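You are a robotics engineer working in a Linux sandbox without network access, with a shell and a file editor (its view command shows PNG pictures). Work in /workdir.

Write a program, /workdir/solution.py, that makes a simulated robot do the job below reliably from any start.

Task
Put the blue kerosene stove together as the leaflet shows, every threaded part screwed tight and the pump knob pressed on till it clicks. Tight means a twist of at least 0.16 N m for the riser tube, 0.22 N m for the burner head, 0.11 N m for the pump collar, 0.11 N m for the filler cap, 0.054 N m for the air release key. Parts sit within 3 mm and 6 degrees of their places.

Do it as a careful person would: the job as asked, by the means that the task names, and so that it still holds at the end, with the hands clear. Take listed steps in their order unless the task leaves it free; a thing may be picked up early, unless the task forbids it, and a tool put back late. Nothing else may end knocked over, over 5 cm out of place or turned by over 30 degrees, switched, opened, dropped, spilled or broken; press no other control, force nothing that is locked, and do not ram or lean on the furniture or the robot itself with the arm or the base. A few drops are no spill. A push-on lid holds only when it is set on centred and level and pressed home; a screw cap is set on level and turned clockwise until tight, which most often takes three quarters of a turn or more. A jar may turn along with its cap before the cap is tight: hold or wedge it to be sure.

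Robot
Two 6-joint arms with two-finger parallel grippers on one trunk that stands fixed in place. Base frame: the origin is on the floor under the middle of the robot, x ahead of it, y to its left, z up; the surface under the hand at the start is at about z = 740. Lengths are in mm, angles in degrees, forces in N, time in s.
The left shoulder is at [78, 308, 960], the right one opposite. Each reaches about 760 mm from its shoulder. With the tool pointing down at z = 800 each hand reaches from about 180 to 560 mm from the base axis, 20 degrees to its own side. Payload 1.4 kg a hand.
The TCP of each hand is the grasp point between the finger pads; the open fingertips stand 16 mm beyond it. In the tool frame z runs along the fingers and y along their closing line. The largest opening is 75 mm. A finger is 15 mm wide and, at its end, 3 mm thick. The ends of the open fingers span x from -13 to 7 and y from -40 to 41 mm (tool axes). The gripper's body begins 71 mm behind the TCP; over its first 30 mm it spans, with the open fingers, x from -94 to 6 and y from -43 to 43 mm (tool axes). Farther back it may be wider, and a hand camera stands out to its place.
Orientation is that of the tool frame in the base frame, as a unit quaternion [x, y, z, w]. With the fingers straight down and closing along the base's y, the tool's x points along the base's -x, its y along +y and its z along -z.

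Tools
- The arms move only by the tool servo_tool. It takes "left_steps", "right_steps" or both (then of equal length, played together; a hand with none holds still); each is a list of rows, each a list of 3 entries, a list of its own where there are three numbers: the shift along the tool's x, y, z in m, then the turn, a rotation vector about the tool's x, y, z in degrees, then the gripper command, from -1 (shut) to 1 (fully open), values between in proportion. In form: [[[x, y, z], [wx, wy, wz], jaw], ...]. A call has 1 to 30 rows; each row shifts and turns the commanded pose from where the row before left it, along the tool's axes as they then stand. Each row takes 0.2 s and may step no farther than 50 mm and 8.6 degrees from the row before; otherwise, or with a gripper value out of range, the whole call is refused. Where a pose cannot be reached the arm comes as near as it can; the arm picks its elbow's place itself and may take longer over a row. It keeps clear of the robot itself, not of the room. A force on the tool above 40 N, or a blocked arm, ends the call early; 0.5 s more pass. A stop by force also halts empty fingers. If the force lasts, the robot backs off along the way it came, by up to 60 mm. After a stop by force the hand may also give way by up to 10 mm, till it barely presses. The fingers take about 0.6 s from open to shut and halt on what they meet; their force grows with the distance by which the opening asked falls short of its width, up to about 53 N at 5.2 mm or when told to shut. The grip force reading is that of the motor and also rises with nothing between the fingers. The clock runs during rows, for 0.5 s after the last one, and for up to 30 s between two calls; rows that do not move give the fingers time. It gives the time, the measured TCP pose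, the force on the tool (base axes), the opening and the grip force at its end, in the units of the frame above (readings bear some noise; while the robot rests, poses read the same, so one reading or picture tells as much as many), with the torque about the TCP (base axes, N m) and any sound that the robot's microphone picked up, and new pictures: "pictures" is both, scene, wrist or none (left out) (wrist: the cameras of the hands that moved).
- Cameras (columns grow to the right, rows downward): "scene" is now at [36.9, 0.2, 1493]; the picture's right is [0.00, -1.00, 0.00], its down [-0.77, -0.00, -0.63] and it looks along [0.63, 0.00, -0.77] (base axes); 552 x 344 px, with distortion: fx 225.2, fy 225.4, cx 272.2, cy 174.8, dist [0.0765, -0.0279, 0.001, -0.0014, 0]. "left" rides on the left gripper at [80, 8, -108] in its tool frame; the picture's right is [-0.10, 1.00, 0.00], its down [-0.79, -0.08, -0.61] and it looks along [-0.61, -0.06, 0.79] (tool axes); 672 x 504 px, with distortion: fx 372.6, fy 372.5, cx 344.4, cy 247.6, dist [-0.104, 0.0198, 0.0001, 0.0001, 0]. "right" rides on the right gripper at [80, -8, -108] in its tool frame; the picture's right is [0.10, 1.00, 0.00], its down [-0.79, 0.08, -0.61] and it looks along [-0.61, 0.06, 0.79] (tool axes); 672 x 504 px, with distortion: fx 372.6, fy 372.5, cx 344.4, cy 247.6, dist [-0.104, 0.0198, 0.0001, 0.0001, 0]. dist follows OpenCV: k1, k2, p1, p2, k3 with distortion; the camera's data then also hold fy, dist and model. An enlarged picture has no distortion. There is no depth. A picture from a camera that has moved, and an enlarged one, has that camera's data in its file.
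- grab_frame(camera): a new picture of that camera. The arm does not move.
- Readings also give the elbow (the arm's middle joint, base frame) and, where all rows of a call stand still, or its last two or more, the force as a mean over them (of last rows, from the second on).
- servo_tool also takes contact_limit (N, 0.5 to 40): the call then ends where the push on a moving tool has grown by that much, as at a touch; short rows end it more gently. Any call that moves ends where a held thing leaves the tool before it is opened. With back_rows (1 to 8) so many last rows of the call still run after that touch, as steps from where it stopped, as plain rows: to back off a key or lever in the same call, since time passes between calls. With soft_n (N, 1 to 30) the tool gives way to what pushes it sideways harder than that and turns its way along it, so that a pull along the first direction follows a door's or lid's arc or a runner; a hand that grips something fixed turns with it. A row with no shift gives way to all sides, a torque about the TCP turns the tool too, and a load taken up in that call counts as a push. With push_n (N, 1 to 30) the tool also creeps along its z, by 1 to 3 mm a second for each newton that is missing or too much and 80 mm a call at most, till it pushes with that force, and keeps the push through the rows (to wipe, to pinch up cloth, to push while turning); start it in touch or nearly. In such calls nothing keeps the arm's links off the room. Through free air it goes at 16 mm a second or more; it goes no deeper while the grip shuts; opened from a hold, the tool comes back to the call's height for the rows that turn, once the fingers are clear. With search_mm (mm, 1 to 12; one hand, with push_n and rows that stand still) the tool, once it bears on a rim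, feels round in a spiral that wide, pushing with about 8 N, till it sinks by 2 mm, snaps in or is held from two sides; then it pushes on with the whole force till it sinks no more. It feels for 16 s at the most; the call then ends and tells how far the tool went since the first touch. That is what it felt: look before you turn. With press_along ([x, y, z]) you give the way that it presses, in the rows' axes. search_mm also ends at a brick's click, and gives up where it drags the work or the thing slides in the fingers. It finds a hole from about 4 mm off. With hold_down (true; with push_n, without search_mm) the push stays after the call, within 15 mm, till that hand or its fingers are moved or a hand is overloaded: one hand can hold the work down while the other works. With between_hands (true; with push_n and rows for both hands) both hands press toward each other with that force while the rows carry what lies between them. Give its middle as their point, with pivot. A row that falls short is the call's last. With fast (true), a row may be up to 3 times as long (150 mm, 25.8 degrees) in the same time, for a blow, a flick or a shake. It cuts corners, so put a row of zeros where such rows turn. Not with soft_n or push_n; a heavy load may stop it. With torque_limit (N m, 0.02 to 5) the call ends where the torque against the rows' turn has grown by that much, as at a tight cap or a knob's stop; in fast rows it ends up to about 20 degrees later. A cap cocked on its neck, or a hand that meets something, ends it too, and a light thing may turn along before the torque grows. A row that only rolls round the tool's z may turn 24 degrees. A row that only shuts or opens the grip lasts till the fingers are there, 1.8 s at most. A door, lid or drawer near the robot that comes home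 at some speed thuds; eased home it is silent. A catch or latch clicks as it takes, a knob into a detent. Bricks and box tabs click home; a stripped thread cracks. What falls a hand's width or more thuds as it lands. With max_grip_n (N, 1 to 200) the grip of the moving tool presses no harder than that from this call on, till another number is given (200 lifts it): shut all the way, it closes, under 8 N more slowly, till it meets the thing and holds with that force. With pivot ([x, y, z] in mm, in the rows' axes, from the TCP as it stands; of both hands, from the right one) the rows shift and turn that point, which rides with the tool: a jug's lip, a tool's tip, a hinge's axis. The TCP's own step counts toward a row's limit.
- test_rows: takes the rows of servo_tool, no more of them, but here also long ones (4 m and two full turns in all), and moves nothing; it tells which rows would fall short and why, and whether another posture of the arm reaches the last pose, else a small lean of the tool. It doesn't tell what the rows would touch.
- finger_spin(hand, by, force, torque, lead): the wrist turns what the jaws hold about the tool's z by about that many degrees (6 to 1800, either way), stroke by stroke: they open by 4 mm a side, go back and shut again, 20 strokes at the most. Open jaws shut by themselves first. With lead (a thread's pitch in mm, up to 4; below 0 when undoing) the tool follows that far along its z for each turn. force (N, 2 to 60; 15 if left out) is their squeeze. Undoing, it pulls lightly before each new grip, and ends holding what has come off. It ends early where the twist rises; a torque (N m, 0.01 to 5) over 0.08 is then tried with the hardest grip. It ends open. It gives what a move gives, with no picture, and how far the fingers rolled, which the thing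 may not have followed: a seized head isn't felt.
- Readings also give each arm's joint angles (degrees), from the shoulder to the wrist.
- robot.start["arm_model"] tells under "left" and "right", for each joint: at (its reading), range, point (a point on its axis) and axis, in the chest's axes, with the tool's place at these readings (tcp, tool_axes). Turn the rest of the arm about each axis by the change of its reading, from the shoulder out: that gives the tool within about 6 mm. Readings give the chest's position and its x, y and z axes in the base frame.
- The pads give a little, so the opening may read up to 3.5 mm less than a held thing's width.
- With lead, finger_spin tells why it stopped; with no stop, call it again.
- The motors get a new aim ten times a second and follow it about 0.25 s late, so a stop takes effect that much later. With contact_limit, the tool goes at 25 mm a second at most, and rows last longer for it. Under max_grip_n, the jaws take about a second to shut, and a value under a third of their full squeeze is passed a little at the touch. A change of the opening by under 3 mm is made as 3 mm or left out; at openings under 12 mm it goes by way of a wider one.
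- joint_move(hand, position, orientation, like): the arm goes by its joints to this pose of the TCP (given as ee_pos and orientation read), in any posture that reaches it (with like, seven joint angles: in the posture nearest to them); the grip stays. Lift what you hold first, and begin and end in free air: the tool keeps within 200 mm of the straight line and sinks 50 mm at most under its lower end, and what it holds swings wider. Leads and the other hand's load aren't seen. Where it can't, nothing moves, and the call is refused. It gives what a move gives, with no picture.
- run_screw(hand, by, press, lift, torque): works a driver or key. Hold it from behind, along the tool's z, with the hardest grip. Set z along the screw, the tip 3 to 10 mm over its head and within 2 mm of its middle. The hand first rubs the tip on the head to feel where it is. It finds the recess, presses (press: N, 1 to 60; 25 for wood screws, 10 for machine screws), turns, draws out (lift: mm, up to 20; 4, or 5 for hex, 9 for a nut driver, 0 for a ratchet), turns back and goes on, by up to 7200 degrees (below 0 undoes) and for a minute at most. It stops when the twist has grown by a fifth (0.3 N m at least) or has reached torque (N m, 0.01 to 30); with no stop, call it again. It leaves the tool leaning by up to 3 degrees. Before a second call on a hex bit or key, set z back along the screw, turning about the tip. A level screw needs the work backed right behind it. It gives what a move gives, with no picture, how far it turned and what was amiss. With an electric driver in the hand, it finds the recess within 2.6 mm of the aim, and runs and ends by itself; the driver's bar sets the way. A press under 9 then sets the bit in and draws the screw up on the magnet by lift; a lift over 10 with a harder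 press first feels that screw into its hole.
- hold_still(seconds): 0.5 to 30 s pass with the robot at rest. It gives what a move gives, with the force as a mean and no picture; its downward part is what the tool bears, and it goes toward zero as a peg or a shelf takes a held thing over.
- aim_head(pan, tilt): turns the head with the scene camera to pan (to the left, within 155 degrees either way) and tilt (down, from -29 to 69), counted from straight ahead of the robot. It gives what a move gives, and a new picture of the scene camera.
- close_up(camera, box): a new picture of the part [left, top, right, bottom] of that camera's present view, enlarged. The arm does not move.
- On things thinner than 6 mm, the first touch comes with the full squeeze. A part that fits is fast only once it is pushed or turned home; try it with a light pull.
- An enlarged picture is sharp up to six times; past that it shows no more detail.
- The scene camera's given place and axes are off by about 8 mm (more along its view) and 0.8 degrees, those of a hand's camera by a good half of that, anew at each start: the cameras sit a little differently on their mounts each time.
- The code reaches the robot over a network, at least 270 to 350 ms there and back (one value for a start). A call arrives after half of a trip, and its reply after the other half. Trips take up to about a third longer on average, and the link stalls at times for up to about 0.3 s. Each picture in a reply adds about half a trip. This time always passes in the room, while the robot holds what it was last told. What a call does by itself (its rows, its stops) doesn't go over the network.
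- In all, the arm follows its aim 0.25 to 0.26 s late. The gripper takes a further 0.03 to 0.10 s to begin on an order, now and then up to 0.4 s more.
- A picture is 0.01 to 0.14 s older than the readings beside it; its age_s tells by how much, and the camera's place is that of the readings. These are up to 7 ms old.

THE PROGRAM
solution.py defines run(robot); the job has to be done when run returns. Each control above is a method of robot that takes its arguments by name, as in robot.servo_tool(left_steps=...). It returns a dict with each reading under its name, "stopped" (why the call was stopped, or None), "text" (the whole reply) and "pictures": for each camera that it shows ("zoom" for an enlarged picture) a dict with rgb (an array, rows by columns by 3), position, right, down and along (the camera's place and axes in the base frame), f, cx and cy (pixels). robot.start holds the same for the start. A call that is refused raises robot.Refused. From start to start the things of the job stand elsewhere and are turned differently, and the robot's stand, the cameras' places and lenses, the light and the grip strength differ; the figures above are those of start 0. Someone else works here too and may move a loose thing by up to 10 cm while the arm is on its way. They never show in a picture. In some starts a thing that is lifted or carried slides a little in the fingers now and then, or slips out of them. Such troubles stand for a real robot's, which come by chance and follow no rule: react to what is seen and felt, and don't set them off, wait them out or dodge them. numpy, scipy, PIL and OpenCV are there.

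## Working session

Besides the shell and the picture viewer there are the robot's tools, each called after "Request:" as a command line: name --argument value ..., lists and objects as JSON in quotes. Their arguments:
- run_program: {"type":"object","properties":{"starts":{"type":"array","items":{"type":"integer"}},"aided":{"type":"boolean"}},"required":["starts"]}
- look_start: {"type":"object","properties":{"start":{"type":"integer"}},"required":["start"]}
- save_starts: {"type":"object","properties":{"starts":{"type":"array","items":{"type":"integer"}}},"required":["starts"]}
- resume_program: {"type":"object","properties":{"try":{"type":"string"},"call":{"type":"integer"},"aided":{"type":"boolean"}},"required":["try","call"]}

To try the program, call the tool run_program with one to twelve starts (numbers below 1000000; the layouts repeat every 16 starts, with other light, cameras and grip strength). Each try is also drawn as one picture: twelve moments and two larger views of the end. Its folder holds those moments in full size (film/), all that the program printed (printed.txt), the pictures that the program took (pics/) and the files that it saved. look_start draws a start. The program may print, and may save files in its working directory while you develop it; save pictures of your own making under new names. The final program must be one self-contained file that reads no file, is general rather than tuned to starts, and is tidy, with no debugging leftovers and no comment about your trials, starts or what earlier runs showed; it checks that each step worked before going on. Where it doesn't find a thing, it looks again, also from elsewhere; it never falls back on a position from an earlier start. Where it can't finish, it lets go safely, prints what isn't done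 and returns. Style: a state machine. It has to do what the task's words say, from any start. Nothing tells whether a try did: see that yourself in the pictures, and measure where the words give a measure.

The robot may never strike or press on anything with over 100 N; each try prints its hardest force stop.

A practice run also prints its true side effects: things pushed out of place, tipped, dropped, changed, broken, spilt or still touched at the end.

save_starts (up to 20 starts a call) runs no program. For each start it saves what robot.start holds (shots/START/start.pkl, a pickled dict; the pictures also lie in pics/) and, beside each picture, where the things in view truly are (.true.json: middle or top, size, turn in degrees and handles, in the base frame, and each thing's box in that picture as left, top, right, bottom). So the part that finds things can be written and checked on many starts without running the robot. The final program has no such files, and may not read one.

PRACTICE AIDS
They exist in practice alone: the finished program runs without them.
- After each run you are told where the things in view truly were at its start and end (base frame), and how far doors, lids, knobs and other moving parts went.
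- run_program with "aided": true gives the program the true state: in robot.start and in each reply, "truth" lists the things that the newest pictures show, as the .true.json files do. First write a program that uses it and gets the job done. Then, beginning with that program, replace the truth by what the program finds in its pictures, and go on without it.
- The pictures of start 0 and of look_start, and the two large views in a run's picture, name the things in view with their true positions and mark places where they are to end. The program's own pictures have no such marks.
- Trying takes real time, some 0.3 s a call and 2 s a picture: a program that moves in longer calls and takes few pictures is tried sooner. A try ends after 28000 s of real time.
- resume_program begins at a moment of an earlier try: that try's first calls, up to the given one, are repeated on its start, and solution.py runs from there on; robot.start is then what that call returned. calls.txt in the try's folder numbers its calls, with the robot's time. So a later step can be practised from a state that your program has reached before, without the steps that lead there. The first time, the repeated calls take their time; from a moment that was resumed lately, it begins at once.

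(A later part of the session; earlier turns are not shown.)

```bash
cd /workdir; cat src/i_plans.py src/j_skills.py
```

```text
from h_hand import *


# ---------------------------------------------------------------------------
# Choosing grasps, free spots and the tank's way
# ---------------------------------------------------------------------------

PITCHES = (0, 10, 20, 28, 35, 42, 47, 51)
TURNING_PITCHES = range(-36, 49, 12)
HOVER = 18.0
NO_POSTS = np.zeros((0, 4))


class Grasp:
    """A way to hold a thing: local is the tool's pose in the thing's frame, grip the upright part's in the tool's."""

    def __init__(self, hand, thing, hold, width, pitch, room=26):
        self.hand, self.thing, self.width, self.pitch = hand, thing, width, pitch
        self.local, self.rest = hold @ pose(rotation=tool_axes(0, pitch)) @ pose(-PINCH), thing.kind.rest
        self.grip = inverse(self.local) @ self.rest
        self.carrier, self.origin = thing.carrier, thing.local
        self.jaw = min(width + room, OPEN)
        self.back = 38.0 if thing.kind is LEG else max(50.0, thing.kind.height - hold[2, 3] + 32)

    @property
    def tool(self):
        return self.thing.frame @ self.local

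    def before(self, distance):
        return self.tool @ pose(-distance * UP)

    @property
    def lifted(self):
        return shifted(self.tool, (37 if self.carrier.kind is RACK else 42) * UP) if self.carrier else self.before(self.back)


def grasps(hand, thing, pitches=PITCHES, without=None):
    """The ways in which the hand can take the thing from where it rests, the most natural first."""
    posts, found = hand.bench.posts([thing, without]), []
    posts = posts[posts[:, 2] > thing.place[2] + 0.5]
    for (hold, width), pitch in product(thing.kind.holds, pitches):
        for room in (26, 12):
            grasp = Grasp(hand, thing, hold, width, pitch, room)
            stops = (grasp.tool, grasp.before(grasp.back / 2), grasp.before(grasp.back), grasp.lifted)
            if not all(hand.reaches(tool, 1) for tool in stops):
                break
            gap = min(hand.gap(tool, hand.outline(grasp.jaw), posts) for tool in stops)
            if gap > 3:
                roll = hand.joints_for(grasp.tool)[5]
                found.append((abs(pitch) + 0.15 * abs(roll) + 3 * (max(14 - gap, 0) + 26 - room), grasp))
                break
    return [grasp for _, grasp in sorted(found, key=lambda pair: pair[0])]


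def nearest_first(hands, point):
    return sorted(hands, key=lambda hand: norm(point - hand.base))


class Seat:
    """A part's place in the tank's frame.

    The part meets its mate entry above there and is free of everything at clear; from drop it falls home by itself.
    It goes in best when tipped by tip and set down short by run_up. A peg goes into its mate, others go over theirs.
    A threaded part takes about turns degrees, with a squeeze at which the fingers slip once it is tight.
    """

    def __init__(self, kind, local, entry, tip, run_up, peg=False, turns=0, squeeze=0.0, clear=0.0, drop=4.5):
        self.kind, self.local, self.entry, self.tip, self.run_up, self.peg = kind, local, entry, tip, run_up, peg
        self.turns, self.squeeze, self.threaded = turns, squeeze, turns > 0
        self.clear, self.drop = max(clear, entry), drop
        self.yaws = (0,) if kind is LEG else range(0, 360, 90 if kind is RING else 15)
        self.pitches = (0,) if self.threaded else PITCHES if kind in (LEG, RING, PLUNGER) else PITCHES[:2]


def placings(hand, frame, yaws, grip, width, heights, without):
    """Poses of a held part at frame, turned by one of yaws, that the hand can bring it to from heights above."""
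    posts, outline, found = hand.bench.posts(without), hand.outline(width + 10), []
    for yaw in yaws:
        goal = frame @ flat_pose((0, 0, 0), yaw)
        tools = [shifted(goal, height * UP) @ inverse(grip) for height in heights]
        if all(hand.reaches(tool, 1) for tool in tools):
            gap = hand.gap(tools[0], outline, posts)
            if gap > -1:
                found.append((goal, hand.joints_for(tools[0])[5], gap))
    return found


def stroke_range(options):
    """Of the placings of a threaded part, the longest run of neighbouring rolls."""
    runs = []
    for option in sorted((option for option in options if option[2] > 4), key=lambda option: option[1]):
        if not runs or option[1] - runs[-1][-1][1] > 24:
            runs.append([])
        runs[-1].append(option)
    return max(runs, key=len, default=[])


def seatings(hand, part, seat, grip, width):
    """Poses in which the hand can bring a part to its seat, the best first."""
    frame = hand.bench.tank.frame @ seat.local
    options = placings(hand, frame, seat.yaws, grip, width, (0 if seat.threaded else 4, seat.entry - 3), [part])
    across = np.cross(UP, toward(heading(hand.base - frame[:3, 3])))

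    def hovers(goal):
        tools = [nudged(goal, np.r_[0, 0, seat.clear + HOVER, tip * across]) @ inverse(grip) for tip in (0, seat.tip)]
        return any(hand.reaches(tool, 1) for tool in tools)
    if seat.threaded:
        run = [goal for goal, _, _ in stroke_range(options)]
        return run if len(run) > max(part.kind.period, 75) / 15 and hovers(run[len(run) // 2]) else []
    options.sort(key=lambda option: 0.1 * abs(option[1]) - min(option[2], 12))
    return [goal for goal, _, gap in options if hovers(goal) and (gap > 5 or seat.kind is not LEG)]


def is_firm(grasp):
    """The key can be carried by the ends of its wing, but not turned so."""
    return grasp.thing.kind is not KEY or grasp.width < 10


def is_handy(hand, part, without=None):
    """Whether the part stands upright where the hand can take it firmly from straight above."""
    return not part.kind.angle and any(map(is_firm, grasps(hand, part, (0,), without)))


def grasp_for_seat(hands, part, seat, pitches=None):
    """A grasp in which a hand can take an upright part straight to its seat, or None."""
    for hand in nearest_first(hands, part.place) if part.kind is seat.kind else ():
        useless = set()
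        for grasp in filter(is_firm, grasps(hand, part, pitches or seat.pitches)):
            sort = (grasp.pitch, round(yaw_of(grasp.local)) if part.kind is LEG else 0)
            if sort not in useless and seatings(hand, part, seat, grasp.grip, grasp.width):
                return grasp
            useless.add(sort)


def free_spots(taker, part, keep_off=NO_POSTS):
    """Places on the table where the taker could pick the part up from straight above, the best first."""
    posts, found = np.vstack([taker.bench.posts([part]), keep_off]), []
    size = part.kind.reach if part.kind.angle else part.kind.radius
    for x, y in product(range(245, 520, 15), range(-555, 600, 15)):
        spot = vec(x, y, TABLE)
        if 250 < norm((spot - taker.base)[:2]) < 455 and x - size > 225:
            gap = gap_between(np.r_[spot, size][None], posts)
            if gap > 30:
                found.append((0.1 * norm(spot - part.place) - min(gap, 75), spot))
    return [spot for _, spot in sorted(found, key=lambda pair: pair[0])]


def landings(grasp, spot, attitude):
    """The poses in which the part can be set down at a spot, in this attitude but at any yaw; the best first.

    A part that lies is best laid across the arm's way, where the hand can lean toward either of its ends.
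    """
    hand, outward = grasp.hand, unit((spot - grasp.hand.base) * (1, 1, 0))
    options = placings(hand, pose(spot), range(0, 360, 20), grasp.grip @ inverse(attitude), grasp.width + 10, (0, 40),
                       [grasp.thing])
    axis = attitude[:3, 2] / max(norm(attitude[:2, 2]), 0.25)
    options.sort(key=lambda option: abs(option[1]) + 300 * (outward @ option[0][:3, :3] @ axis) ** 2)
    return [goal @ attitude for goal, _, gap in options if gap > 6]


def turnings(hand, part, without=None):
    """The grasps of a toppled part, each with an attitude from which it falls into a more upright way of resting."""
    kind, options = part.kind, []
    for grasp in grasps(hand, part, TURNING_PITCHES, without) if kind.angle and kind.upright not in LONG_KINDS else ():
        for pitch in range(-48, 61, 6):
            attitude = kind.upright.grounded(tool_axes(0, pitch) @ grasp.grip[:3, :3])
            tool = shifted(attitude, TABLE * UP) @ inverse(grasp.grip)
            if lean_of(attitude) < max(17, kind.angle - 73) and hand.gap(tool, hand.outline(OPEN), NO_POSTS) > 7:
                options.append((lean_of(attitude) + 0.1 * (abs(grasp.pitch) + abs(pitch)), grasp, attitude))
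    return options


def turning_plan(hands, part, keep_off):
    """A grasp and a pose on the table that bring a toppled part nearer to standing upright, or None."""
    options = sorted((option for hand in hands for option in turnings(hand, part)), key=lambda option: option[0])
    spots = {hand: free_spots(hand, part, keep_off)[:40:5] for hand in hands if options}
    for _, grasp, attitude in options[:12]:
        for spot in spots[grasp.hand]:
            for goal in landings(grasp, spot, attitude)[:1]:
                return grasp, goal


def relays(hands, part, taker, keep_off):
    """Grasps, each with a pose on the table, that bring the part as it rests within the taker's easy reach."""
    spots = free_spots(taker, part, keep_off)
    for hand, pitch in product(nearest_first(hands, part.place), PITCHES):
        within = [spot for spot in spots if 240 + 3 * pitch < norm((spot - hand.base)[:2]) < 465 + 4.2 * pitch]
        for spot, grasp in product(within[:24:3], grasps(hand, part, (pitch,))[:2] if within else ()):
            for goal in landings(grasp, spot, grasp.rest)[:2 if part.kind.angle else 1]:
                yield grasp, goal


def relay_plan(hands, part, taker, keep_off):
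    """A relay after which the taker can pick the part up or turn it over; a toppled part may need more than one."""
    tried = []
    for grasp, goal in islice(relays(hands, part, taker, keep_off), 16 if part.kind.angle else None):
        landed = Thing(part.kind, goal @ inverse(part.kind.rest))
        if turnings(taker, landed, part) if part.kind.angle else is_handy(taker, landed, part):
            return grasp, goal
        tried.append((grasp, goal))
    return next(iter(tried), None) if part.kind.angle else None


def swing(grasp, pitch):
    """The grips that a long part, taken where it lay, goes through as the hand swings round it to this pitch."""
    angle = pitch - heading(-grasp.grip[[2, 0], 2])
    turned = nudged(grasp.grip, vec(0, 0, 0, 0, angle, 0), PINCH)
    slide = PINCH - apply(turned, grasp.thing.kind.upright.holds[-1][0][:3, 3])
    return [nudged(grasp.grip, part * np.r_[slide, 0, angle, 0], PINCH) for part in np.linspace(0, 1, int(abs(angle) / 5) + 2)]


def raising_plan(hands, part, seat):
    """For a long part that lies: a grasp, a pose to stand it in, and the swing to a grip fit for its seat; or None."""
    for hand in nearest_first(hands, part.place) if part.kind.angle and seat.kind in LONG_KINDS else ():
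        spots = free_spots(hand, Thing(seat.kind, part.frame))[:120:6]
        for grasp, pitch in product(grasps(hand, part, TURNING_PITCHES), PITCHES):
            grips = swing(grasp, pitch)
            for spot in spots if seatings(hand, part, seat, grips[-1], grasp.width) else ():
                for goal in landings(grasp, spot, np.eye(4)):
                    if all(hand.reaches(goal @ inverse(grip), 2) for grip in grips):
                        return grasp, goal, grips


def rake_plan(hand, part):
    """Tool poses for a stroke of the shut fingers that draws a far part nearer, from behind it or on its top; or None."""
    outward, depth = unit((part.place - hand.base) * (1, 1, 0)), min(10, part.kind.height - 4)
    posts, outline = hand.bench.posts([part]), hand.outline(0)
    for beyond, pitch, roll in product(np.arange(part.kind.radius + 12, -5, -2), (40, 50, 56, 62, 66, 69), (0, 90, -90)):
        tip = part.place + beyond * outward + (part.kind.height - depth) * UP
        hook = pose(tip, tool_axes(heading(outward), pitch, roll)) @ pose(-15.5 * UP)
        stroke = [shifted(hook, -back * outward + height * UP) for back, height in ((0, depth + 20), (0, 0), (45, 0), (90, 0))]
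        if all(hand.reaches(tool) and hand.gap(tool, outline, posts) > -4 for tool in stroke):
            return stroke


WORK_PLACES = [(322, 40, -90), (324, 28, -90), (324, 50, -90), (326, 38, -98), (332, 16, -96), (347, 18, -80)]
BASE_POSTS = TANK.posts[:4]


def drawback(place, hand, seat):
    """What speaks against a work place: that the hand could not bring a leg to this seat there, or only just."""
    bench, tank, cost = hand.bench, hand.bench.tank, 8 * WORK_PLACES.index(place)
    bench.tank = Thing(TANK, standing(place))
    for hand.reserve, penalty in ((4, 100), (0, 200)):
        cost += penalty * (not any(grasp_for_seat([hand], part, seat) for part in bench.load_of(bench.rack)))
    bench.tank = tank
    return cost


class Haul:
    """A way for the tank to a work place, bowed to the side by bow."""

    def __init__(self, start, place, bow):
        self.start, self.place, self.bow = start @ pose(TANK.middle), place, bow
        self.twist = twist_between(self.start, standing(place) @ pose(TANK.middle))
        self.length = norm(self.twist[:3]) + abs(bow) + 2 * abs(self.twist[5])
        self.frames = [self.at(part) for part in np.linspace(0, 1, 9)]
        self.swept = np.vstack([np.c_[apply(frame, BASE_POSTS[:, :3]), BASE_POSTS[:, 3]] for frame in self.frames])
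        self.grips, self.righting = {}, {}

    def at(self, part):
        aside = vec(0, self.bow * math.sin(math.pi * part), 0)
        return shifted(nudged(self.start, self.twist * part), aside) @ pose(-TANK.middle)

    def gap_to(self, thing):
        return gap_between(np.c_[self.swept[:, :2], np.full(len(self.swept), TABLE), self.swept[:, 3]], thing.posts)

    def choose_grip(self, hand, holds, pitches, posts, righting):
        """The most upright grip that the hand can keep all the way; righting, it ends upright."""
        outline = hand.outline(45)
        for pitch in pitches:
            for hold in holds:
                local = hold @ pose(rotation=tool_axes(0, pitch)) @ pose(-PINCH)
                self.grips[hand], self.righting[hand] = local, pitch * righting
                tools = [self.tool(hand, local, part) for part in np.linspace(0, 1, 9)]
                tools.append(tools[0] @ pose(-45 * UP))
                if all(hand.reaches(tool, 2) and hand.gap(tool, outline, posts) > 16 for tool in tools):
                    return True
        return False

    def tool(self, hand, grip, part):
        return self.at(part) @ grip @ nudged(np.eye(4), vec(0, 0, 0, 0, part * self.righting[hand], 0), PINCH)


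def haul_plan(bench, left, right, drawbacks):
    """The way to a work place that disturbs the least, with the loose parts that stand in it, or None."""
    posts = np.vstack([TRUNK] + [thing.posts for thing in (bench.rack, *bench.load_of(bench.rack))])
    options = []
    for place, cost in drawbacks.items():
        for bow in (0, 18, 36, -18, -36, -70, -105):
            haul = Haul(bench.tank.frame, place, bow)
            room = haul.gap_to(bench.rack)
            in_way = [part for part in bench.loose if haul.gap_to(part) < 20]
            if room > 12:
                options.append((cost + 30 * len(in_way) + 0.1 * abs(bow) + 3 * max(32 - room, 0), haul, in_way))
    natural = heading(apply(bench.tank.frame, BARREL) - right.base) - yaw_of(bench.tank.frame)
    barrel = [flat_pose(BARREL - 7 * UP, natural + yaw) for yaw in (0, -15, 15)]
    socket = [SOCKETS[1] @ flat_pose(-12 * UP, 270)]
    for _, haul, in_way in sorted(options, key=lambda option: option[0]):
        if (haul.choose_grip(left, socket, (0, 15, 25, 35, 45, 55), posts, True)
                and haul.choose_grip(right, barrel, (35, 45, 55), posts, False)):
            return haul, in_way
from i_plans import *


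# ---------------------------------------------------------------------------
# Taking, putting down and hauling
# ---------------------------------------------------------------------------

def sight_rack(bench, view):
    return bench.sight(bench.rack, [view], 6) or bench.find_rack([view]) and bench.sight(bench.rack, [view])


def sight_before_grasp(grasp):
    """Go before the part and look at it; False if it has moved so far that the grasp must be chosen anew."""
    hand, part, planned = grasp.hand, grasp.thing, grasp.tool
    bench = hand.bench
    hand.travel(grasp.before(grasp.back), grasp.jaw)
    view = hand.look()
    if part.carrier is bench.rack:
        found = sight_rack(bench, view)
    else:
        found = part in bench.refresh(view, part)
        if found and part.kind.period and part.kind.upright in (RING, KEY, PLUNGER):
            align(view, part, view.gripper + bench.bodies([part]))
        found = found and bench.sight(part, [view])
    if not found:
        if part.carrier is None:
            part.lose()
        raise Trouble(f'the {part.kind.name} is not where it was')
    change = twist_between(planned, grasp.tool)
    DEV.say('before', hand.side, part.kind.name, grasp.pitch, hand.joints[5], change)  # dev
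    return norm(change[:3]) < 20 and norm(change[3:]) < 15 and hand.reaches(grasp.tool)


def has_hold(hand, width):
    return max(width - 4.5, 2) < hand.width < width + 2.5


def check_hold(hand, width):
    if not has_hold(hand, width):
        raise Trouble(f'the fingers stand at {hand.width} mm instead of {width}')


def take(grasp, error=np.eye(4), lift=True):
    """Close in on a part and grip it; error carries the grasp from where it is believed to where it is tried."""
    hand, part, goal = grasp.hand, grasp.thing, error @ grasp.tool
    rise = grasp.lifted[:3, 3] - grasp.tool[:3, 3]
    hand.follow(hand.line(goal @ pose((14 - grasp.back) * UP), 8))
    hand.place_at(goal, PINCH, 2.0, 10)
    hand.shut()
    DEV.say('shut', hand.width, hand.miss(goal, PINCH), DEV.truth(part.kind.name, apply(inverse(hand.bench.tank.frame), part.place)[:2]))  # dev
    if not has_hold(hand, grasp.width):
        part.doubt()
        raise Trouble(f'the fingers have missed the {part.kind.name}')
    slip = twist_between(pose(PINCH), inverse(hand.frame) @ goal @ pose(PINCH)) * vec(1, 0, 1, 0, 1, 0)
    part.kind, part.local, part.carrier, part.fallen = part.kind.upright, nudged(grasp.grip, slip, PINCH), hand, False
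    if lift:
        hand.go(shifted(hand.frame, rise), step=12)
        check_hold(hand, grasp.width)
        DEV.hook('taken', grasp)  # dev


def withdraw(hand, distance=50.0):
    """Back away from what stands between the open fingers."""
    ways = (shifted(hand.frame, distance * UP), hand.frame @ pose(-distance * UP))
    hand.go(next((tool for tool in ways if hand.reaches(tool)), ways[-1]), step=14)


def lower_onto(hand, frame):
    """Bring the held part to this pose on the table, and press it down lightly."""
    above, near, below = (shifted(frame, height * UP) @ inverse(hand.held.local) for height in (35, 8, -2))
    hand.travel(above)
    hand.press(hand.line(near, 12) + hand.line(below, 4, start=near), 1.0)


def put_down(grasp, frame):
    hand, part = grasp.hand, grasp.thing
    lower_onto(hand, frame)
    part.lay(part.frame)
    hand.let_go(grasp.width + 20)
    withdraw(hand, grasp.back - 5)
    DEV.say('put', part.kind.name, round(lean_of(frame)), part.place, DEV.truth(part.kind.name, apply(inverse(hand.bench.tank.frame), part.place)[:2]))  # dev


def set_aside(grasp):
    """Put a held part down wherever there is room; it is to be looked at again."""
    for spot in free_spots(grasp.hand, grasp.thing)[:60:3]:
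        for goal in landings(grasp, spot, grasp.rest)[:1]:
            put_down(grasp, goal)
            grasp.thing.fallen = True
            return
    raise Trouble(f'there is no room for the {grasp.thing.kind.name}')


def stand_up(grasp, frame, grips):
    """Stand a long part on the table, and swing the hand up over it while the fingers hold it only loosely."""
    hand, part = grasp.hand, grasp.thing
    lower_onto(hand, frame)
    hand.shut(max_grip_n=4)
    hand.bear([hand.joints_for(frame @ inverse(grip)) for grip in grips], -1.5 * UP, PINCH)
    hand.shut(max_grip_n=200)
    check_hold(hand, grasp.width)
    part.local = shifted(grips[-1], (inverse(hand.frame) @ frame - grips[-1])[2, 3] * UP)
    grasp.grip, grasp.rest = part.local, np.eye(4)
    DEV.say('stood', twist_between(grips[-1], inverse(hand.frame) @ frame), DEV.truth(part.kind.name, apply(inverse(hand.bench.tank.frame), part.place)[:2]))  # dev
    hand.go(shifted(hand.frame, 25 * UP), step=12)


def rake(hand, stroke):
    hand.travel(stroke[0], 0)
    hand.go(stroke[1], step=6)
    hand.follow(hand.line(stroke[-1], 6, start=stroke[1]))
    hand.go(shifted(hand.frame, 40 * UP), 30)


def play_together(orders_of, jaw=None):
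    counts = np.max([hand.row_counts(orders) for hand, orders in orders_of.items()], 0)
    return play_rows({hand: hand.rows(orders, jaw, counts) for hand, orders in orders_of.items()})


def grip_tank(bench, haul):
    list(haul.grips)[1].park()
    for hand, local in haul.grips.items():
        hand.travel(bench.tank.frame @ local @ pose(-45 * UP), 45)
        tank = hand.locate_tank([hand.look()])
        if norm(bench.tank.place - haul.at(0)[:3, 3]) > 15:
            raise Trouble('the tank is not where it was')
        hand.place_at(tank @ local, PINCH, 2.5, 12)
    play_together({hand: [hand.order] * 2 for hand in haul.grips}, 0)
    DEV.say('tank grips', [hand.width for hand in haul.grips])  # dev
    for hand, width in zip(haul.grips, (16.7, 22)):
        check_hold(hand, width)


def drag_tank(bench, haul):
    """Slide the tank along its way with both hands, each pulling as hard as it must to keep up.

    The right hand, high up on the drum, lifts as it pulls, so that the tank does not tip.
    """
    grips = {hand: inverse(haul.at(0)) @ hand.frame for hand in haul.grips}
    forces = {hand: vec(0, 0, 1 if hand.sign > 0 else 5) for hand in grips}

    def tool(hand, part):
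        return shifted(haul.tool(hand, grips[hand], part), 2 * UP)
    done = 0.0
    for step in range(24):
        misses = {hand: hand.miss(tool(hand, done), PINCH) for hand in grips}
        worst = max(norm(miss) for miss in misses.values())
        if min(hand.width for hand in grips) < 8 or done == 1 and (worst < 8 or step > 16):
            break
        ahead = min(1, done + np.clip(60 - 2 * worst, 0, min(48, 12 + 12 * step)) / haul.length)
        orders = {}
        for hand, force in forces.items():
            force += 0.7 * hand.force_for(misses[hand])
            force[:2] *= min(1, (8 if hand.sign > 0 else 12) / (norm(force[:2]) + 1e-9))
            force[2] = np.clip(force[2], -2 if hand.sign > 0 else 0.8 * norm(force[:2]), 14)
            path = [hand.joints_for(tool(hand, part)) for part in np.linspace(done, ahead, 5)[1:]]
            orders[hand] = [joints + hand.sag + hand.load_for(joints, force) for joints in path]
        going = play_together(orders)
        DEV.say('drag', float(ahead), list(forces.values()), list(misses.values()), DEV.truth('tank'))  # dev
        if not going:
            break
        done = ahead
    play_together({hand: np.linspace(hand.order, hand.joints_for(shifted(hand.frame, -2 * UP)) + hand.sag, 5)[1:]
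                   for hand in grips})
    held = [hand.frame @ inverse(haul.tool(hand, grip, done)) @ haul.at(done) for hand, grip in grips.items() if hand.width > 8]
    bench.tank.loosen(10, 4, held[0] if held else None)


def release_tank(left, right):
    play_together({hand: [hand.joints + hand.sag] * 3 for hand in (left, right)}, 50)
    withdraw(left, 60)
    left.park()
    withdraw(right, 60)
```

```bash
cd /workdir; cat src/h_hand.py src/e_arm.py
```

```text
from g_bench import *


# ---------------------------------------------------------------------------
# An arm with its gripper and camera
# ---------------------------------------------------------------------------

ARM_ERRORS = {'offsets': ([0] * 6, [1, 1, 1, 2.5, 2.5, 2.5]),
              'backlash': ([0.19, 0.02, 0.02, 0.1, 0.15, 0.08], [0.05] * 6),
              'droop': ([0] * 6, [0.01, 0.5, 0.5, 0.5, 0.5, 0.5]),
              'tool': ([0] * 6, [4, 4, 4, 1.5, 1.5, 1.5]),
              'base': ([0] * 6, [4, 4, 3, 0.4, 0.4, 0.7])}
CLEAR_SIGHT = unit(vec(-0.3, -0.02, 1))
OPEN = 75.0
PINCH = vec(-1, 0, 8)
SLIDES = [vec(x, 0, z) for x, z in ((0, 0), (2, -8), (0, -4), (2, 6), (6, 0), (-6, 0))]


class Hand(Drive):
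    """Poses here are where the tool truly is, as far as the belief tells."""

    def __init__(self, robot, side, bench):
        self.bench, self.belief = bench, bench.belief
        super().__init__(robot, side)
        self.unknowns = self.belief.add(*(np.ravel(column) for column in zip(*ARM_ERRORS.values())))
        self.lens = View(robot.start['pictures'][side])
        self.mount = inverse(read_pose(robot.start, side)) @ self.lens.told
        self.fingers, self.reserve = np.eye(4), 0.0
        self.parking = joints_for(self.base, pose((250, self.sign * 470, 985), tool_axes(self.sign * 40, 10)))

    @property
    def held(self):
        return next(iter(self.bench.load_of(self)), None)

    def send(self, rows, **options):
        width, going = self.width, super().send(rows, **options)
        if self.held and self.width < width - 3:
            raise Trouble(f'the {self.held.kind.name} has slipped in the fingers')
        return going

    def model(self, joints, play):
        """The pose of the camera's bracket at this posture, as a function of the unknowns."""
        middle = apply(tool_at(self.base, joints), vec(-44, 0, -100))
        levers = joint_twists(self.base, joints, middle)[0][:, 2] / 300

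        def bracket(values):
            offsets, backlash, droop, slant, footing = values[self.unknowns].reshape(5, 6)
            frame = tool_at(self.base, joints + offsets - backlash * play + droop * levers)
            return nudged(frame @ nudged(np.eye(4), slant), footing, self.base)
        return bracket

    def tool_for(self, joints, play=0):
        return self.model(joints, play)(self.belief.values) @ self.fingers

    @property
    def frame(self):
        return self.tool_for(self.joints, self.play)

    def joints_for(self, tool, play=0):
        """The joint readings at which the tool truly has this pose, or comes nearest to it."""
        joints = joints_for(self.base, tool, stretch=True)
        for _ in range(3):
            wanted = tool_at(self.base, joints) @ inverse(self.tool_for(joints, play)) @ tool
            joints = joints_for(self.base, wanted, stretch=True)
        return joints

    def reaches(self, tool, slack=0.0):
        return (joint_slack(joints_for(self.base, tool, stretch=True)) > -12
                and joint_slack(self.joints_for(tool)) > slack + self.reserve)

    def outline(self, width, kind=None, grip=None):
        """Points (x, y, z, radius) of the gripper and of what it holds, in the tool's frame."""
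        points = hull_points(round(width))
        points = np.c_[points, np.zeros(len(points))]
        if kind:
            load = np.vstack([kind.posts, np.c_[kind.corners, np.full(len(kind.corners), 0.01)]])
            points = np.vstack([points, np.c_[apply(grip, load[:, :3]), load[:, 3]]])
        return points

    def gap(self, tool, outline, posts):
        """The least distance to the posts and the table; fingertips and held parts may come down to the table."""
        points = np.c_[apply(tool, outline[:, :3]), outline[:, 3]]
        allowance = np.where((outline[:, 2] > -20) | (outline[:, 3] > 0), 15, 0)
        return min(gap_between(points, posts), (points[:, 2] + allowance).min() - TABLE)

    def line(self, goal, step=20.0, turning=6.0, start=None):
        start = self.frame if start is None else start
        twist = twist_between(start, goal)
        count = int(max(norm(twist[:3]) / step, norm(twist[3:]) / turning)) + 1
        return [self.joints_for(nudged(start, twist * part)) for part in np.arange(1, count + 1) / count]

    def raised(self, joints, height):
        """Joints with the tool lifted to height, tipped outward as far as the reach makes that necessary."""
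        tool = tool_at(self.base, joints)
        tool[2, 3] = max(height, tool[2, 3])
        for tip in range(0, 50, 4):
            lifted = joints_for(self.base, nudged(tool, np.r_[0, 0, 0, tip * toward(joints[0] - 90)]))
            if joint_slack(lifted) > -1:
                return lifted
        return joints - vec(0, 12, 0, 0, 0, 0)

    def route(self, start, end, width):
        """A path of joints that keeps clear of the things on the table."""
        held = self.held
        outline = self.outline(self.width, held.kind, held.local) if held else self.outline(width)
        posts = self.bench.posts([held])
        ends = [self.tool_for(joints) for joints in (start, end)]
        gaps = [self.gap(tool, outline, posts) for tool in ends]
        best, widest = None, -1e9
        for lift in (None, 0, 30, 60, 100, 150, 210):
            stops = [start, end]
            if lift is not None:
                height = max(tool[2, 3] for tool in ends) + lift
                stops[1:1] = [self.raised(joints, height) for joints in stops]
            path = [joints for pair in zip(stops, stops[1:]) for joints in self.between(*pair)]
            least = 1e9
            for joints in path:
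                tool = self.tool_for(joints)
                wanted = min([28] + [gap + 0.25 * norm(tool[:3, 3] - near[:3, 3]) for gap, near in zip(gaps, ends)])
                least = min(least, self.gap(tool, outline, posts) - wanted + 1)
            if least > widest:
                best, widest = path, least
            if least >= 0:
                break
        DEV.say('tight route', round(widest)) if widest < 0 else None  # dev
        return best

    def between(self, start, end):
        """Joints on the way from start to end, a row apart."""
        tools = [tool_at(self.base, joints) for joints in np.linspace(start, end, 5)]
        steps = [twist_between(*pair) for pair in zip(tools, tools[1:])]
        count = 4 * max(max(norm(step[:3]) / 48, norm(step[3:]) / 13) for step in steps)
        return list(np.linspace(start, end, int(count + 0.97) + 1)[1:])

    def travel(self, goal, jaw=None):
        """Go to a pose, or to joints, through free air."""
        end = self.joints_for(goal) if goal.ndim == 2 else goal
        path = self.route(self.joints, end, max(self.jaw, jaw or 0))
        self.follow(path + [end], jaw, fast=True)

    def go(self, goal, jaw=None, step=20.0):
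        self.follow(self.line(goal, step), jaw)

    def park(self):
        if abs(self.joints - self.parking).max() > 8:
            self.travel(self.parking)

    def exact_joints(self, goal):
        """Joints for a pose near by, allowing for the play that the move there takes up."""
        change = self.joints_for(goal, self.play) - self.joints
        return self.joints_for(goal, np.clip(self.play + change / 0.15, -1, 1))

    def fine_joints(self, point, target):
        """Joints that bring a point of the tool to target by the shoulder and the wrist alone."""
        used = SHOULDER_ONLY + WRIST_ONLY > 0
        joints, play = self.joints.copy(), np.where(used, 1.0, self.play)
        for _ in range(3):
            shifts = joint_twists(self.base, joints, apply(tool_at(self.base, joints), point))[0]
            joints[used] += np.degrees(np.linalg.solve(shifts[used].T, target - apply(self.tool_for(joints, play), point)))
        return joints

    def miss(self, goal, point):
        """How far a point that rides with the tool is from where the goal would have it."""
        return apply(goal, point) - apply(self.frame, point)

    def place_at(self, goal, point, tolerance, step=8.0):
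        """Go straight to a pose near by, and correct till a point of the tool is within tolerance sideways."""
        self.follow(self.line(goal, step)[:-1] + [self.exact_joints(goal)])
        misses = [self.miss(goal, point)]  # dev
        for _ in range(4):
            miss = self.miss(goal, point)
            if norm(miss * (1, 1, 0.5)) < tolerance:
                break
            self.creep(self.exact_joints(goal))
            misses.append(self.miss(goal, point))  # dev
        DEV.say('place_at', misses)  # dev

    def shut(self, **options):
        self.send(self.rows([self.order] * 2, 0), **options)

    def let_go(self, jaw):
        """Open, with the motors' push taken off first."""
        self.send(self.rows([self.joints + self.sag]) + self.rows([self.order] * 2, min(jaw, OPEN)))

    def seeing(self, point, distance, pitch, roll, lean=0.0):
        """A tool pose from which point shows clear of the fingers."""
        axes = tool_axes(heading(point - self.base), pitch) @ turn([lean, 0, 0]) @ turn([0, 0, roll])
        return pose(point - axes @ (self.mount[:3, 3] + distance * CLEAR_SIGHT), axes)

    def visit(self, point, distance, roll=0.0, lean=0.0, pitch=0):
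        """Go where the camera shows point, as upright as the reach allows; False if there is no such place."""
        outline, posts = self.outline(OPEN), self.bench.posts()
        for pitch in range(pitch, 56, 5):
            tool = self.seeing(point, distance, pitch, roll, lean)
            if self.reaches(tool, 2) and self.gap(tool, outline, posts) > 35:
                self.travel(tool, OPEN)
                return True
        return False

    def look(self, at=None, magnify=1.0):
        bracket = self.model(self.joints, self.play)
        self.lens.frame = bracket(self.belief.values) @ self.mount
        if at is None:
            view = View(self.robot.grab_frame(camera=self.side)['pictures'][self.side])
        else:
            view = zoomed(self.robot, self.side, self.lens, at, magnify)
        view.place, view.unknowns = lambda values: bracket(values) @ self.mount, self.unknowns
        view.frame, view.tool = self.lens.frame, self.frame
        view.gripper = [(gripper_shapes(self.width), view.tool)]
        DEV.view(view, self.bench, self)  # dev
        return view

    def find_fingers(self, view):
        """Measure where the fingers stand before the camera."""
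        others = [(gripper_shapes(self.width)[4:], view.tool)] + self.bench.bodies()
        fit = fit_body([view], finger_shapes(self.width), view.tool, [5, 5, 5, 0.01, 0.01, 0.01], 12, TABLE, others)
        DEV.say(self.side, 'fingers', (inverse(view.tool) @ fit.frame)[:3, 3], round(fit.support, 2))  # dev
        if fit.support > 0.6:
            self.fingers = self.fingers @ inverse(view.tool) @ fit.frame
            view.gripper = [(gripper_shapes(self.width), fit.frame)]
        return fit.support > 0.6

    def inspect(self, views, expected):
        """Measure how the held part lies in the fingers; it may have slid, and a large one may have tipped."""
        part, view = self.held, views[0]
        axes = block_diag(view.tool[:3, :3], view.tool[:3, :3])
        others = view.gripper + self.bench.bodies([part])
        starts = [(slide, (2, 0.7, 2, 0.6, 0.8, 1.5), 6) for slide in SLIDES]
        if part.kind.reach > 45:
            starts.insert(1, (SLIDES[0], (5, 1, 5, 1, 7, 2), 14))
        fits = []
        for slide, spread, reach in starts:
            fits.append(fit_body(views, part.kind.shapes, view.tool @ shifted(expected, slide),
                                 axes @ np.diag(np.square(spread)) @ axes.T, reach, TABLE, others, apply(view.tool, PINCH)))
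            DEV.say('in hand', twist_between(expected, inverse(view.tool) @ fits[-1].frame), fits[-1].support, fits[-1].clarity, fits[-1].count)  # dev
            if fits[-1].support > 0.9:
                break
        best = max(fits, key=lambda fit: fit.clarity + 0.03 * (fit is fits[0])
                   - 0.004 * norm(twist_between(view.tool @ expected, fit.frame)))
        if best.support > 0.45:
            part.local = inverse(view.tool) @ best.frame
        return best.support > 0.45

    def locate_tank(self, views):
        """The tank's pose as these views show it, which near by is truer than the belief's."""
        fit = self.bench.sight_tank(views)
        if not fit:
            raise Trouble('the tank is not in sight')
        return self.frame @ inverse(views[0].tool) @ fit.frame
from d_chain import *

SIDES = {'left': 1, 'right': -1}
STIFFNESS = vec(80, 80, 80, 10, 10, 10) * 1000 * math.pi / 180
USUAL_FRICTION = vec(0.4, 1.5, 1.3, 1.1, 1.05, 0.8)
TRAILING = vec(0, 0, 0, 0.4, 0.4, 0.4)
SHOULDER_ONLY, WRIST_ONLY = vec(0, 1, 0, 0, 0, 0), vec(0, 0, 0, 1, 1, 0)


def read_pose(reply, side):
    return pose(reply[side + '_ee_pos'], Rotation.from_quat(reply[side + '_orientation']).as_matrix())


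class Drive:
    """Moves the joints of one arm along given paths, leading each joint by the friction that it has shown."""

    def __init__(self, robot, side):
        self.robot, self.side, self.sign = robot, side, SIDES[side]
        model = robot.start['arm_model'][side]
        self.base = vec(*model['point'][0][:2], model['point'][1][2]) + robot.start['chest position']
        self.joints, self.sounds = None, ''
        self.play = np.zeros(6)
        self.read(robot.start)
        self.halt()
        self.sag, self.friction = vec(0, 0, -0.5, 0.3, 0, 0), USUAL_FRICTION.copy()
        self.jaw, self.adrift = 75.0, False

    def read(self, reply):
        self.reply = reply
        self.sounds += reply.get('heard') or ''
        angles = np.array(reply[self.side + '_joint angles'])[[0, 1, 3, 4, 5, 6]] - vec(0, 0, 0, 0, 90, 0)
        angles *= vec(-self.sign, 1, 1, 1, self.sign, -self.sign)
        tool = tool_at(self.base, angles)
        shifts, axes = joint_twists(self.base, angles, tool[:3, 3])
        slopes = np.vstack([np.radians(shifts.T) * 0.5, axes.T * 0.8, np.eye(6)])
        gap = twist_between(tool, read_pose(reply, self.side)) * vec(0.5, 0.5, 0.5, 0.8, 0.8, 0.8)
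        joints = angles + np.linalg.lstsq(slopes, np.r_[gap, np.zeros(6)], rcond=None)[0]
        if self.joints is not None:
            self.play = np.clip(self.play + (joints - self.joints) / 0.15, -1, 1)
        self.joints = joints
        self.width = reply[self.side + '_grip_width']

    def load_for(self, joints, force, point=0 * UP):
        """By how much the motors must lead for a point of the tool to give this force (N)."""
        return joint_twists(self.base, joints, apply(tool_at(self.base, joints), point))[0] @ force / STIFFNESS

    def force_for(self, shift):
        """The force that would move the free tool by shift."""
        shifts, _ = joint_twists(self.base, self.joints, tool_at(self.base, self.joints)[:3, 3])
        return np.linalg.solve(np.radians(shifts.T / STIFFNESS) @ shifts, shift)

    def orders(self, path, start=None):
        """Motor orders that take the joints along path; each joint is led by its friction, the way it has to go."""
        at = before = self.joints if start is None else start
        orders = []
        for index, joints in enumerate(path):
            moving = abs(joints - at) > 0.04
            self.way = np.where(moving, np.sign(joints - at), self.way)
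            pace = (joints - before) * TRAILING * (index < len(path) - 1)
            orders.append(joints + self.sag + self.way * self.friction + pace)
            at, before = np.where(moving, joints, at), joints
        return orders

    def rows(self, orders, jaw=None, counts=None, fast=False):
        rows = []
        self.jaw = self.jaw if jaw is None else jaw
        orders = np.clip(orders, LOWEST - 3.5, HIGHEST + 3.5)
        for order, count in zip(orders, self.row_counts(orders, fast) if counts is None else counts):
            for part in np.linspace(self.order, order, count + 1)[1:]:
                aim = tool_at(self.base, part)
                step = twist_between(np.eye(4), inverse(self.aim) @ aim)
                rows.append([(step[:3] / 1000).tolist(), step[3:].tolist(), float(np.clip(self.jaw / 37.5 - 1, -1, 1))])
                self.aim = aim
            self.order = order
        return rows

    def row_counts(self, orders, fast=False):
        aims = [self.aim] + [tool_at(self.base, order) for order in orders]
        steps = [twist_between(*pair) / (3 if fast else 1) for pair in zip(aims, aims[1:])]
        return [int(max(norm(step[:3]) / 45, norm(step[3:]) / 8)) + 1 for step in steps]

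    def send(self, rows, **options):
        return play_rows({self: rows}, **options)

    def jump(self, joints):
        """Go to joints by the robot's own planning, which also sets the commanded pose anew."""
        tool = tool_at(self.base, joints)
        self.read(self.robot.joint_move(hand=self.side, position=tool[:3, 3].tolist(),
                                        orientation=Rotation.from_matrix(tool[:3, :3]).as_quat().tolist(),
                                        like=list(self.reply[self.side + '_joint angles'])))
        self.order, self.aim, self.way, self.adrift = joints, tool, np.zeros(6), False

    def anchor(self):
        """Get the commanded pose in hand again, after the robot has changed it by itself."""
        try:
            self.jump(np.clip(self.joints + self.sag, LOWEST - 3.5, HIGHEST + 3.5))
        except self.robot.Refused as refusal:
            DEV.say('anchor refused', str(refusal)[:150])  # dev
            self.adrift = True

    def halt(self):
        self.order, self.aim, self.way = self.joints, tool_at(self.base, self.joints), np.zeros(6)

    def follow(self, path, jaw=None, fast=False):
        """Go along a path through free air, and learn from where the joints come to rest."""
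        start = self.joints
        before = ([start] + path)[-2]
        easing = [0.25 * before + 0.75 * path[-1]] if abs(path[-1] - before).max() > 1.5 else []
        orders = self.orders(path[:-1] + easing + path[-1:])
        if self.send(self.rows(orders + orders[-1:] * (3 if fast else 1), jaw, fast=fast), fast=fast):
            miss = np.clip(path[-1] - self.joints, -1.5, 1.5) * (abs(self.joints - start) > 0.5)
            self.sag += 0.4 * miss
            self.friction = np.clip(self.friction + 0.3 * miss * self.way, 0.4 * USUAL_FRICTION, 1.6 * USUAL_FRICTION)

    def press(self, path, force):
        """Go along a path on which the tool may meet something, and end pressing down with force."""
        orders = self.orders(path + path[-1:])
        shares = ramp(np.arange(len(orders)), len(orders) - 3, len(orders) - 1)
        load = self.load_for(path[-1], -force * UP)
        self.send(self.rows([order + share * load for order, share in zip(orders, shares)]))

    def bear(self, path, force, point):
        """Go along a path while a point of the tool bears on something with force."""
        orders = [order + self.load_for(joints, force, point) for order, joints in zip(self.orders(path), path)]
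        self.send(self.rows(orders))

    def point_wrist(self, joints):
        """Move the shoulder, then bring the wrist up to its angles from below; the other joints rest."""
        rest = self.joints + self.sag
        move = (joints - self.joints) * SHOULDER_ONLY
        ahead, lead = (joints - self.joints) * WRIST_ONLY, self.friction * WRIST_ONLY
        lifted = rest + move + np.sign(move) * self.friction
        back = np.minimum(ahead, 0) - 0.5 * WRIST_ONLY - lead
        orders = [lifted + self.way * lead] * bool(move.any())
        orders += [lifted + wrist for wrist in (back, back, ahead + lead - 0.3 * WRIST_ONLY, ahead + lead, ahead + lead)]
        self.send(self.rows(orders + [rest + move + ahead + 0.4 * lead]))
        self.sag += 0.8 * np.clip(joints - self.joints, -0.6, 0.6) * WRIST_ONLY
        self.way = 0.4 * WRIST_ONLY

    def land(self, joints, force, point):
        """Lower the shoulder alone to its angle, and on till a point of the tool bears on something with force."""
        start = self.order + (self.joints + self.sag + 0.8 * self.friction - self.order) * SHOULDER_ONLY
        end = self.order + (joints + self.sag + self.friction - self.order) * SHOULDER_ONLY
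        load = self.load_for(joints, -force * UP, point)
        self.send(self.rows([start, (start + end) / 2, end, end + 0.4 * load]))
        self.way[1] = 1
        for _ in range(4):
            before = self.joints[1]
            self.send(self.rows([self.order + 0.6 * load * SHOULDER_ONLY] * 2))
            DEV.say('  land', (self.joints[1] - before) / (0.6 * load[1]), (self.joints - joints)[1])  # dev
            if self.joints[1] - before < 0.25 * load[1] and self.joints[1] > joints[1] - 0.35:
                break

    def urge(self, rest, forces, point):
        """From the motor orders rest, push a point of the tool sideways with each of the forces in turn."""
        loads = [self.load_for(self.joints, force, point) for force in forces]
        self.send(self.rows([rest + load + np.tanh(load / 0.3) * self.friction * WRIST_ONLY for load in loads]))

    def creep(self, joints):
        """Make up for the little by which the joints have missed."""
        miss, lead = joints - self.joints, self.order - self.joints - self.sag
        onward = np.sign(miss) * lead > 0.6 * self.friction
        order = np.where(onward, self.order + miss, joints + self.sag + 0.9 * np.sign(miss) * self.friction)
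        order = np.where(abs(miss) > 0.1, order, self.order)
        self.way = np.where(abs(miss) > 0.1, np.sign(miss), self.way)
        self.send(self.rows([order, order]))


def play_rows(rows_of, **options):
    """Play the rows of one arm or of both together; False if a stop has ended them."""
    robot, count = next(iter(rows_of)).robot, max(len(rows) for rows in rows_of.values())
    for first in range(0, count, 30):
        reply = robot.servo_tool(**{arm.side + '_steps': rows[first:first + 30] for arm, rows in rows_of.items()},
                                 **options)
        cut_short = reply['stopped'] or next((key for key in reply if 'out of reach' in key), None)
        for arm in rows_of:
            arm.read(reply)
            if cut_short:
                arm.halt()
            if cut_short or arm.adrift and first + 30 >= count:
                arm.anchor()
        if cut_short:
            return False
    return True
```

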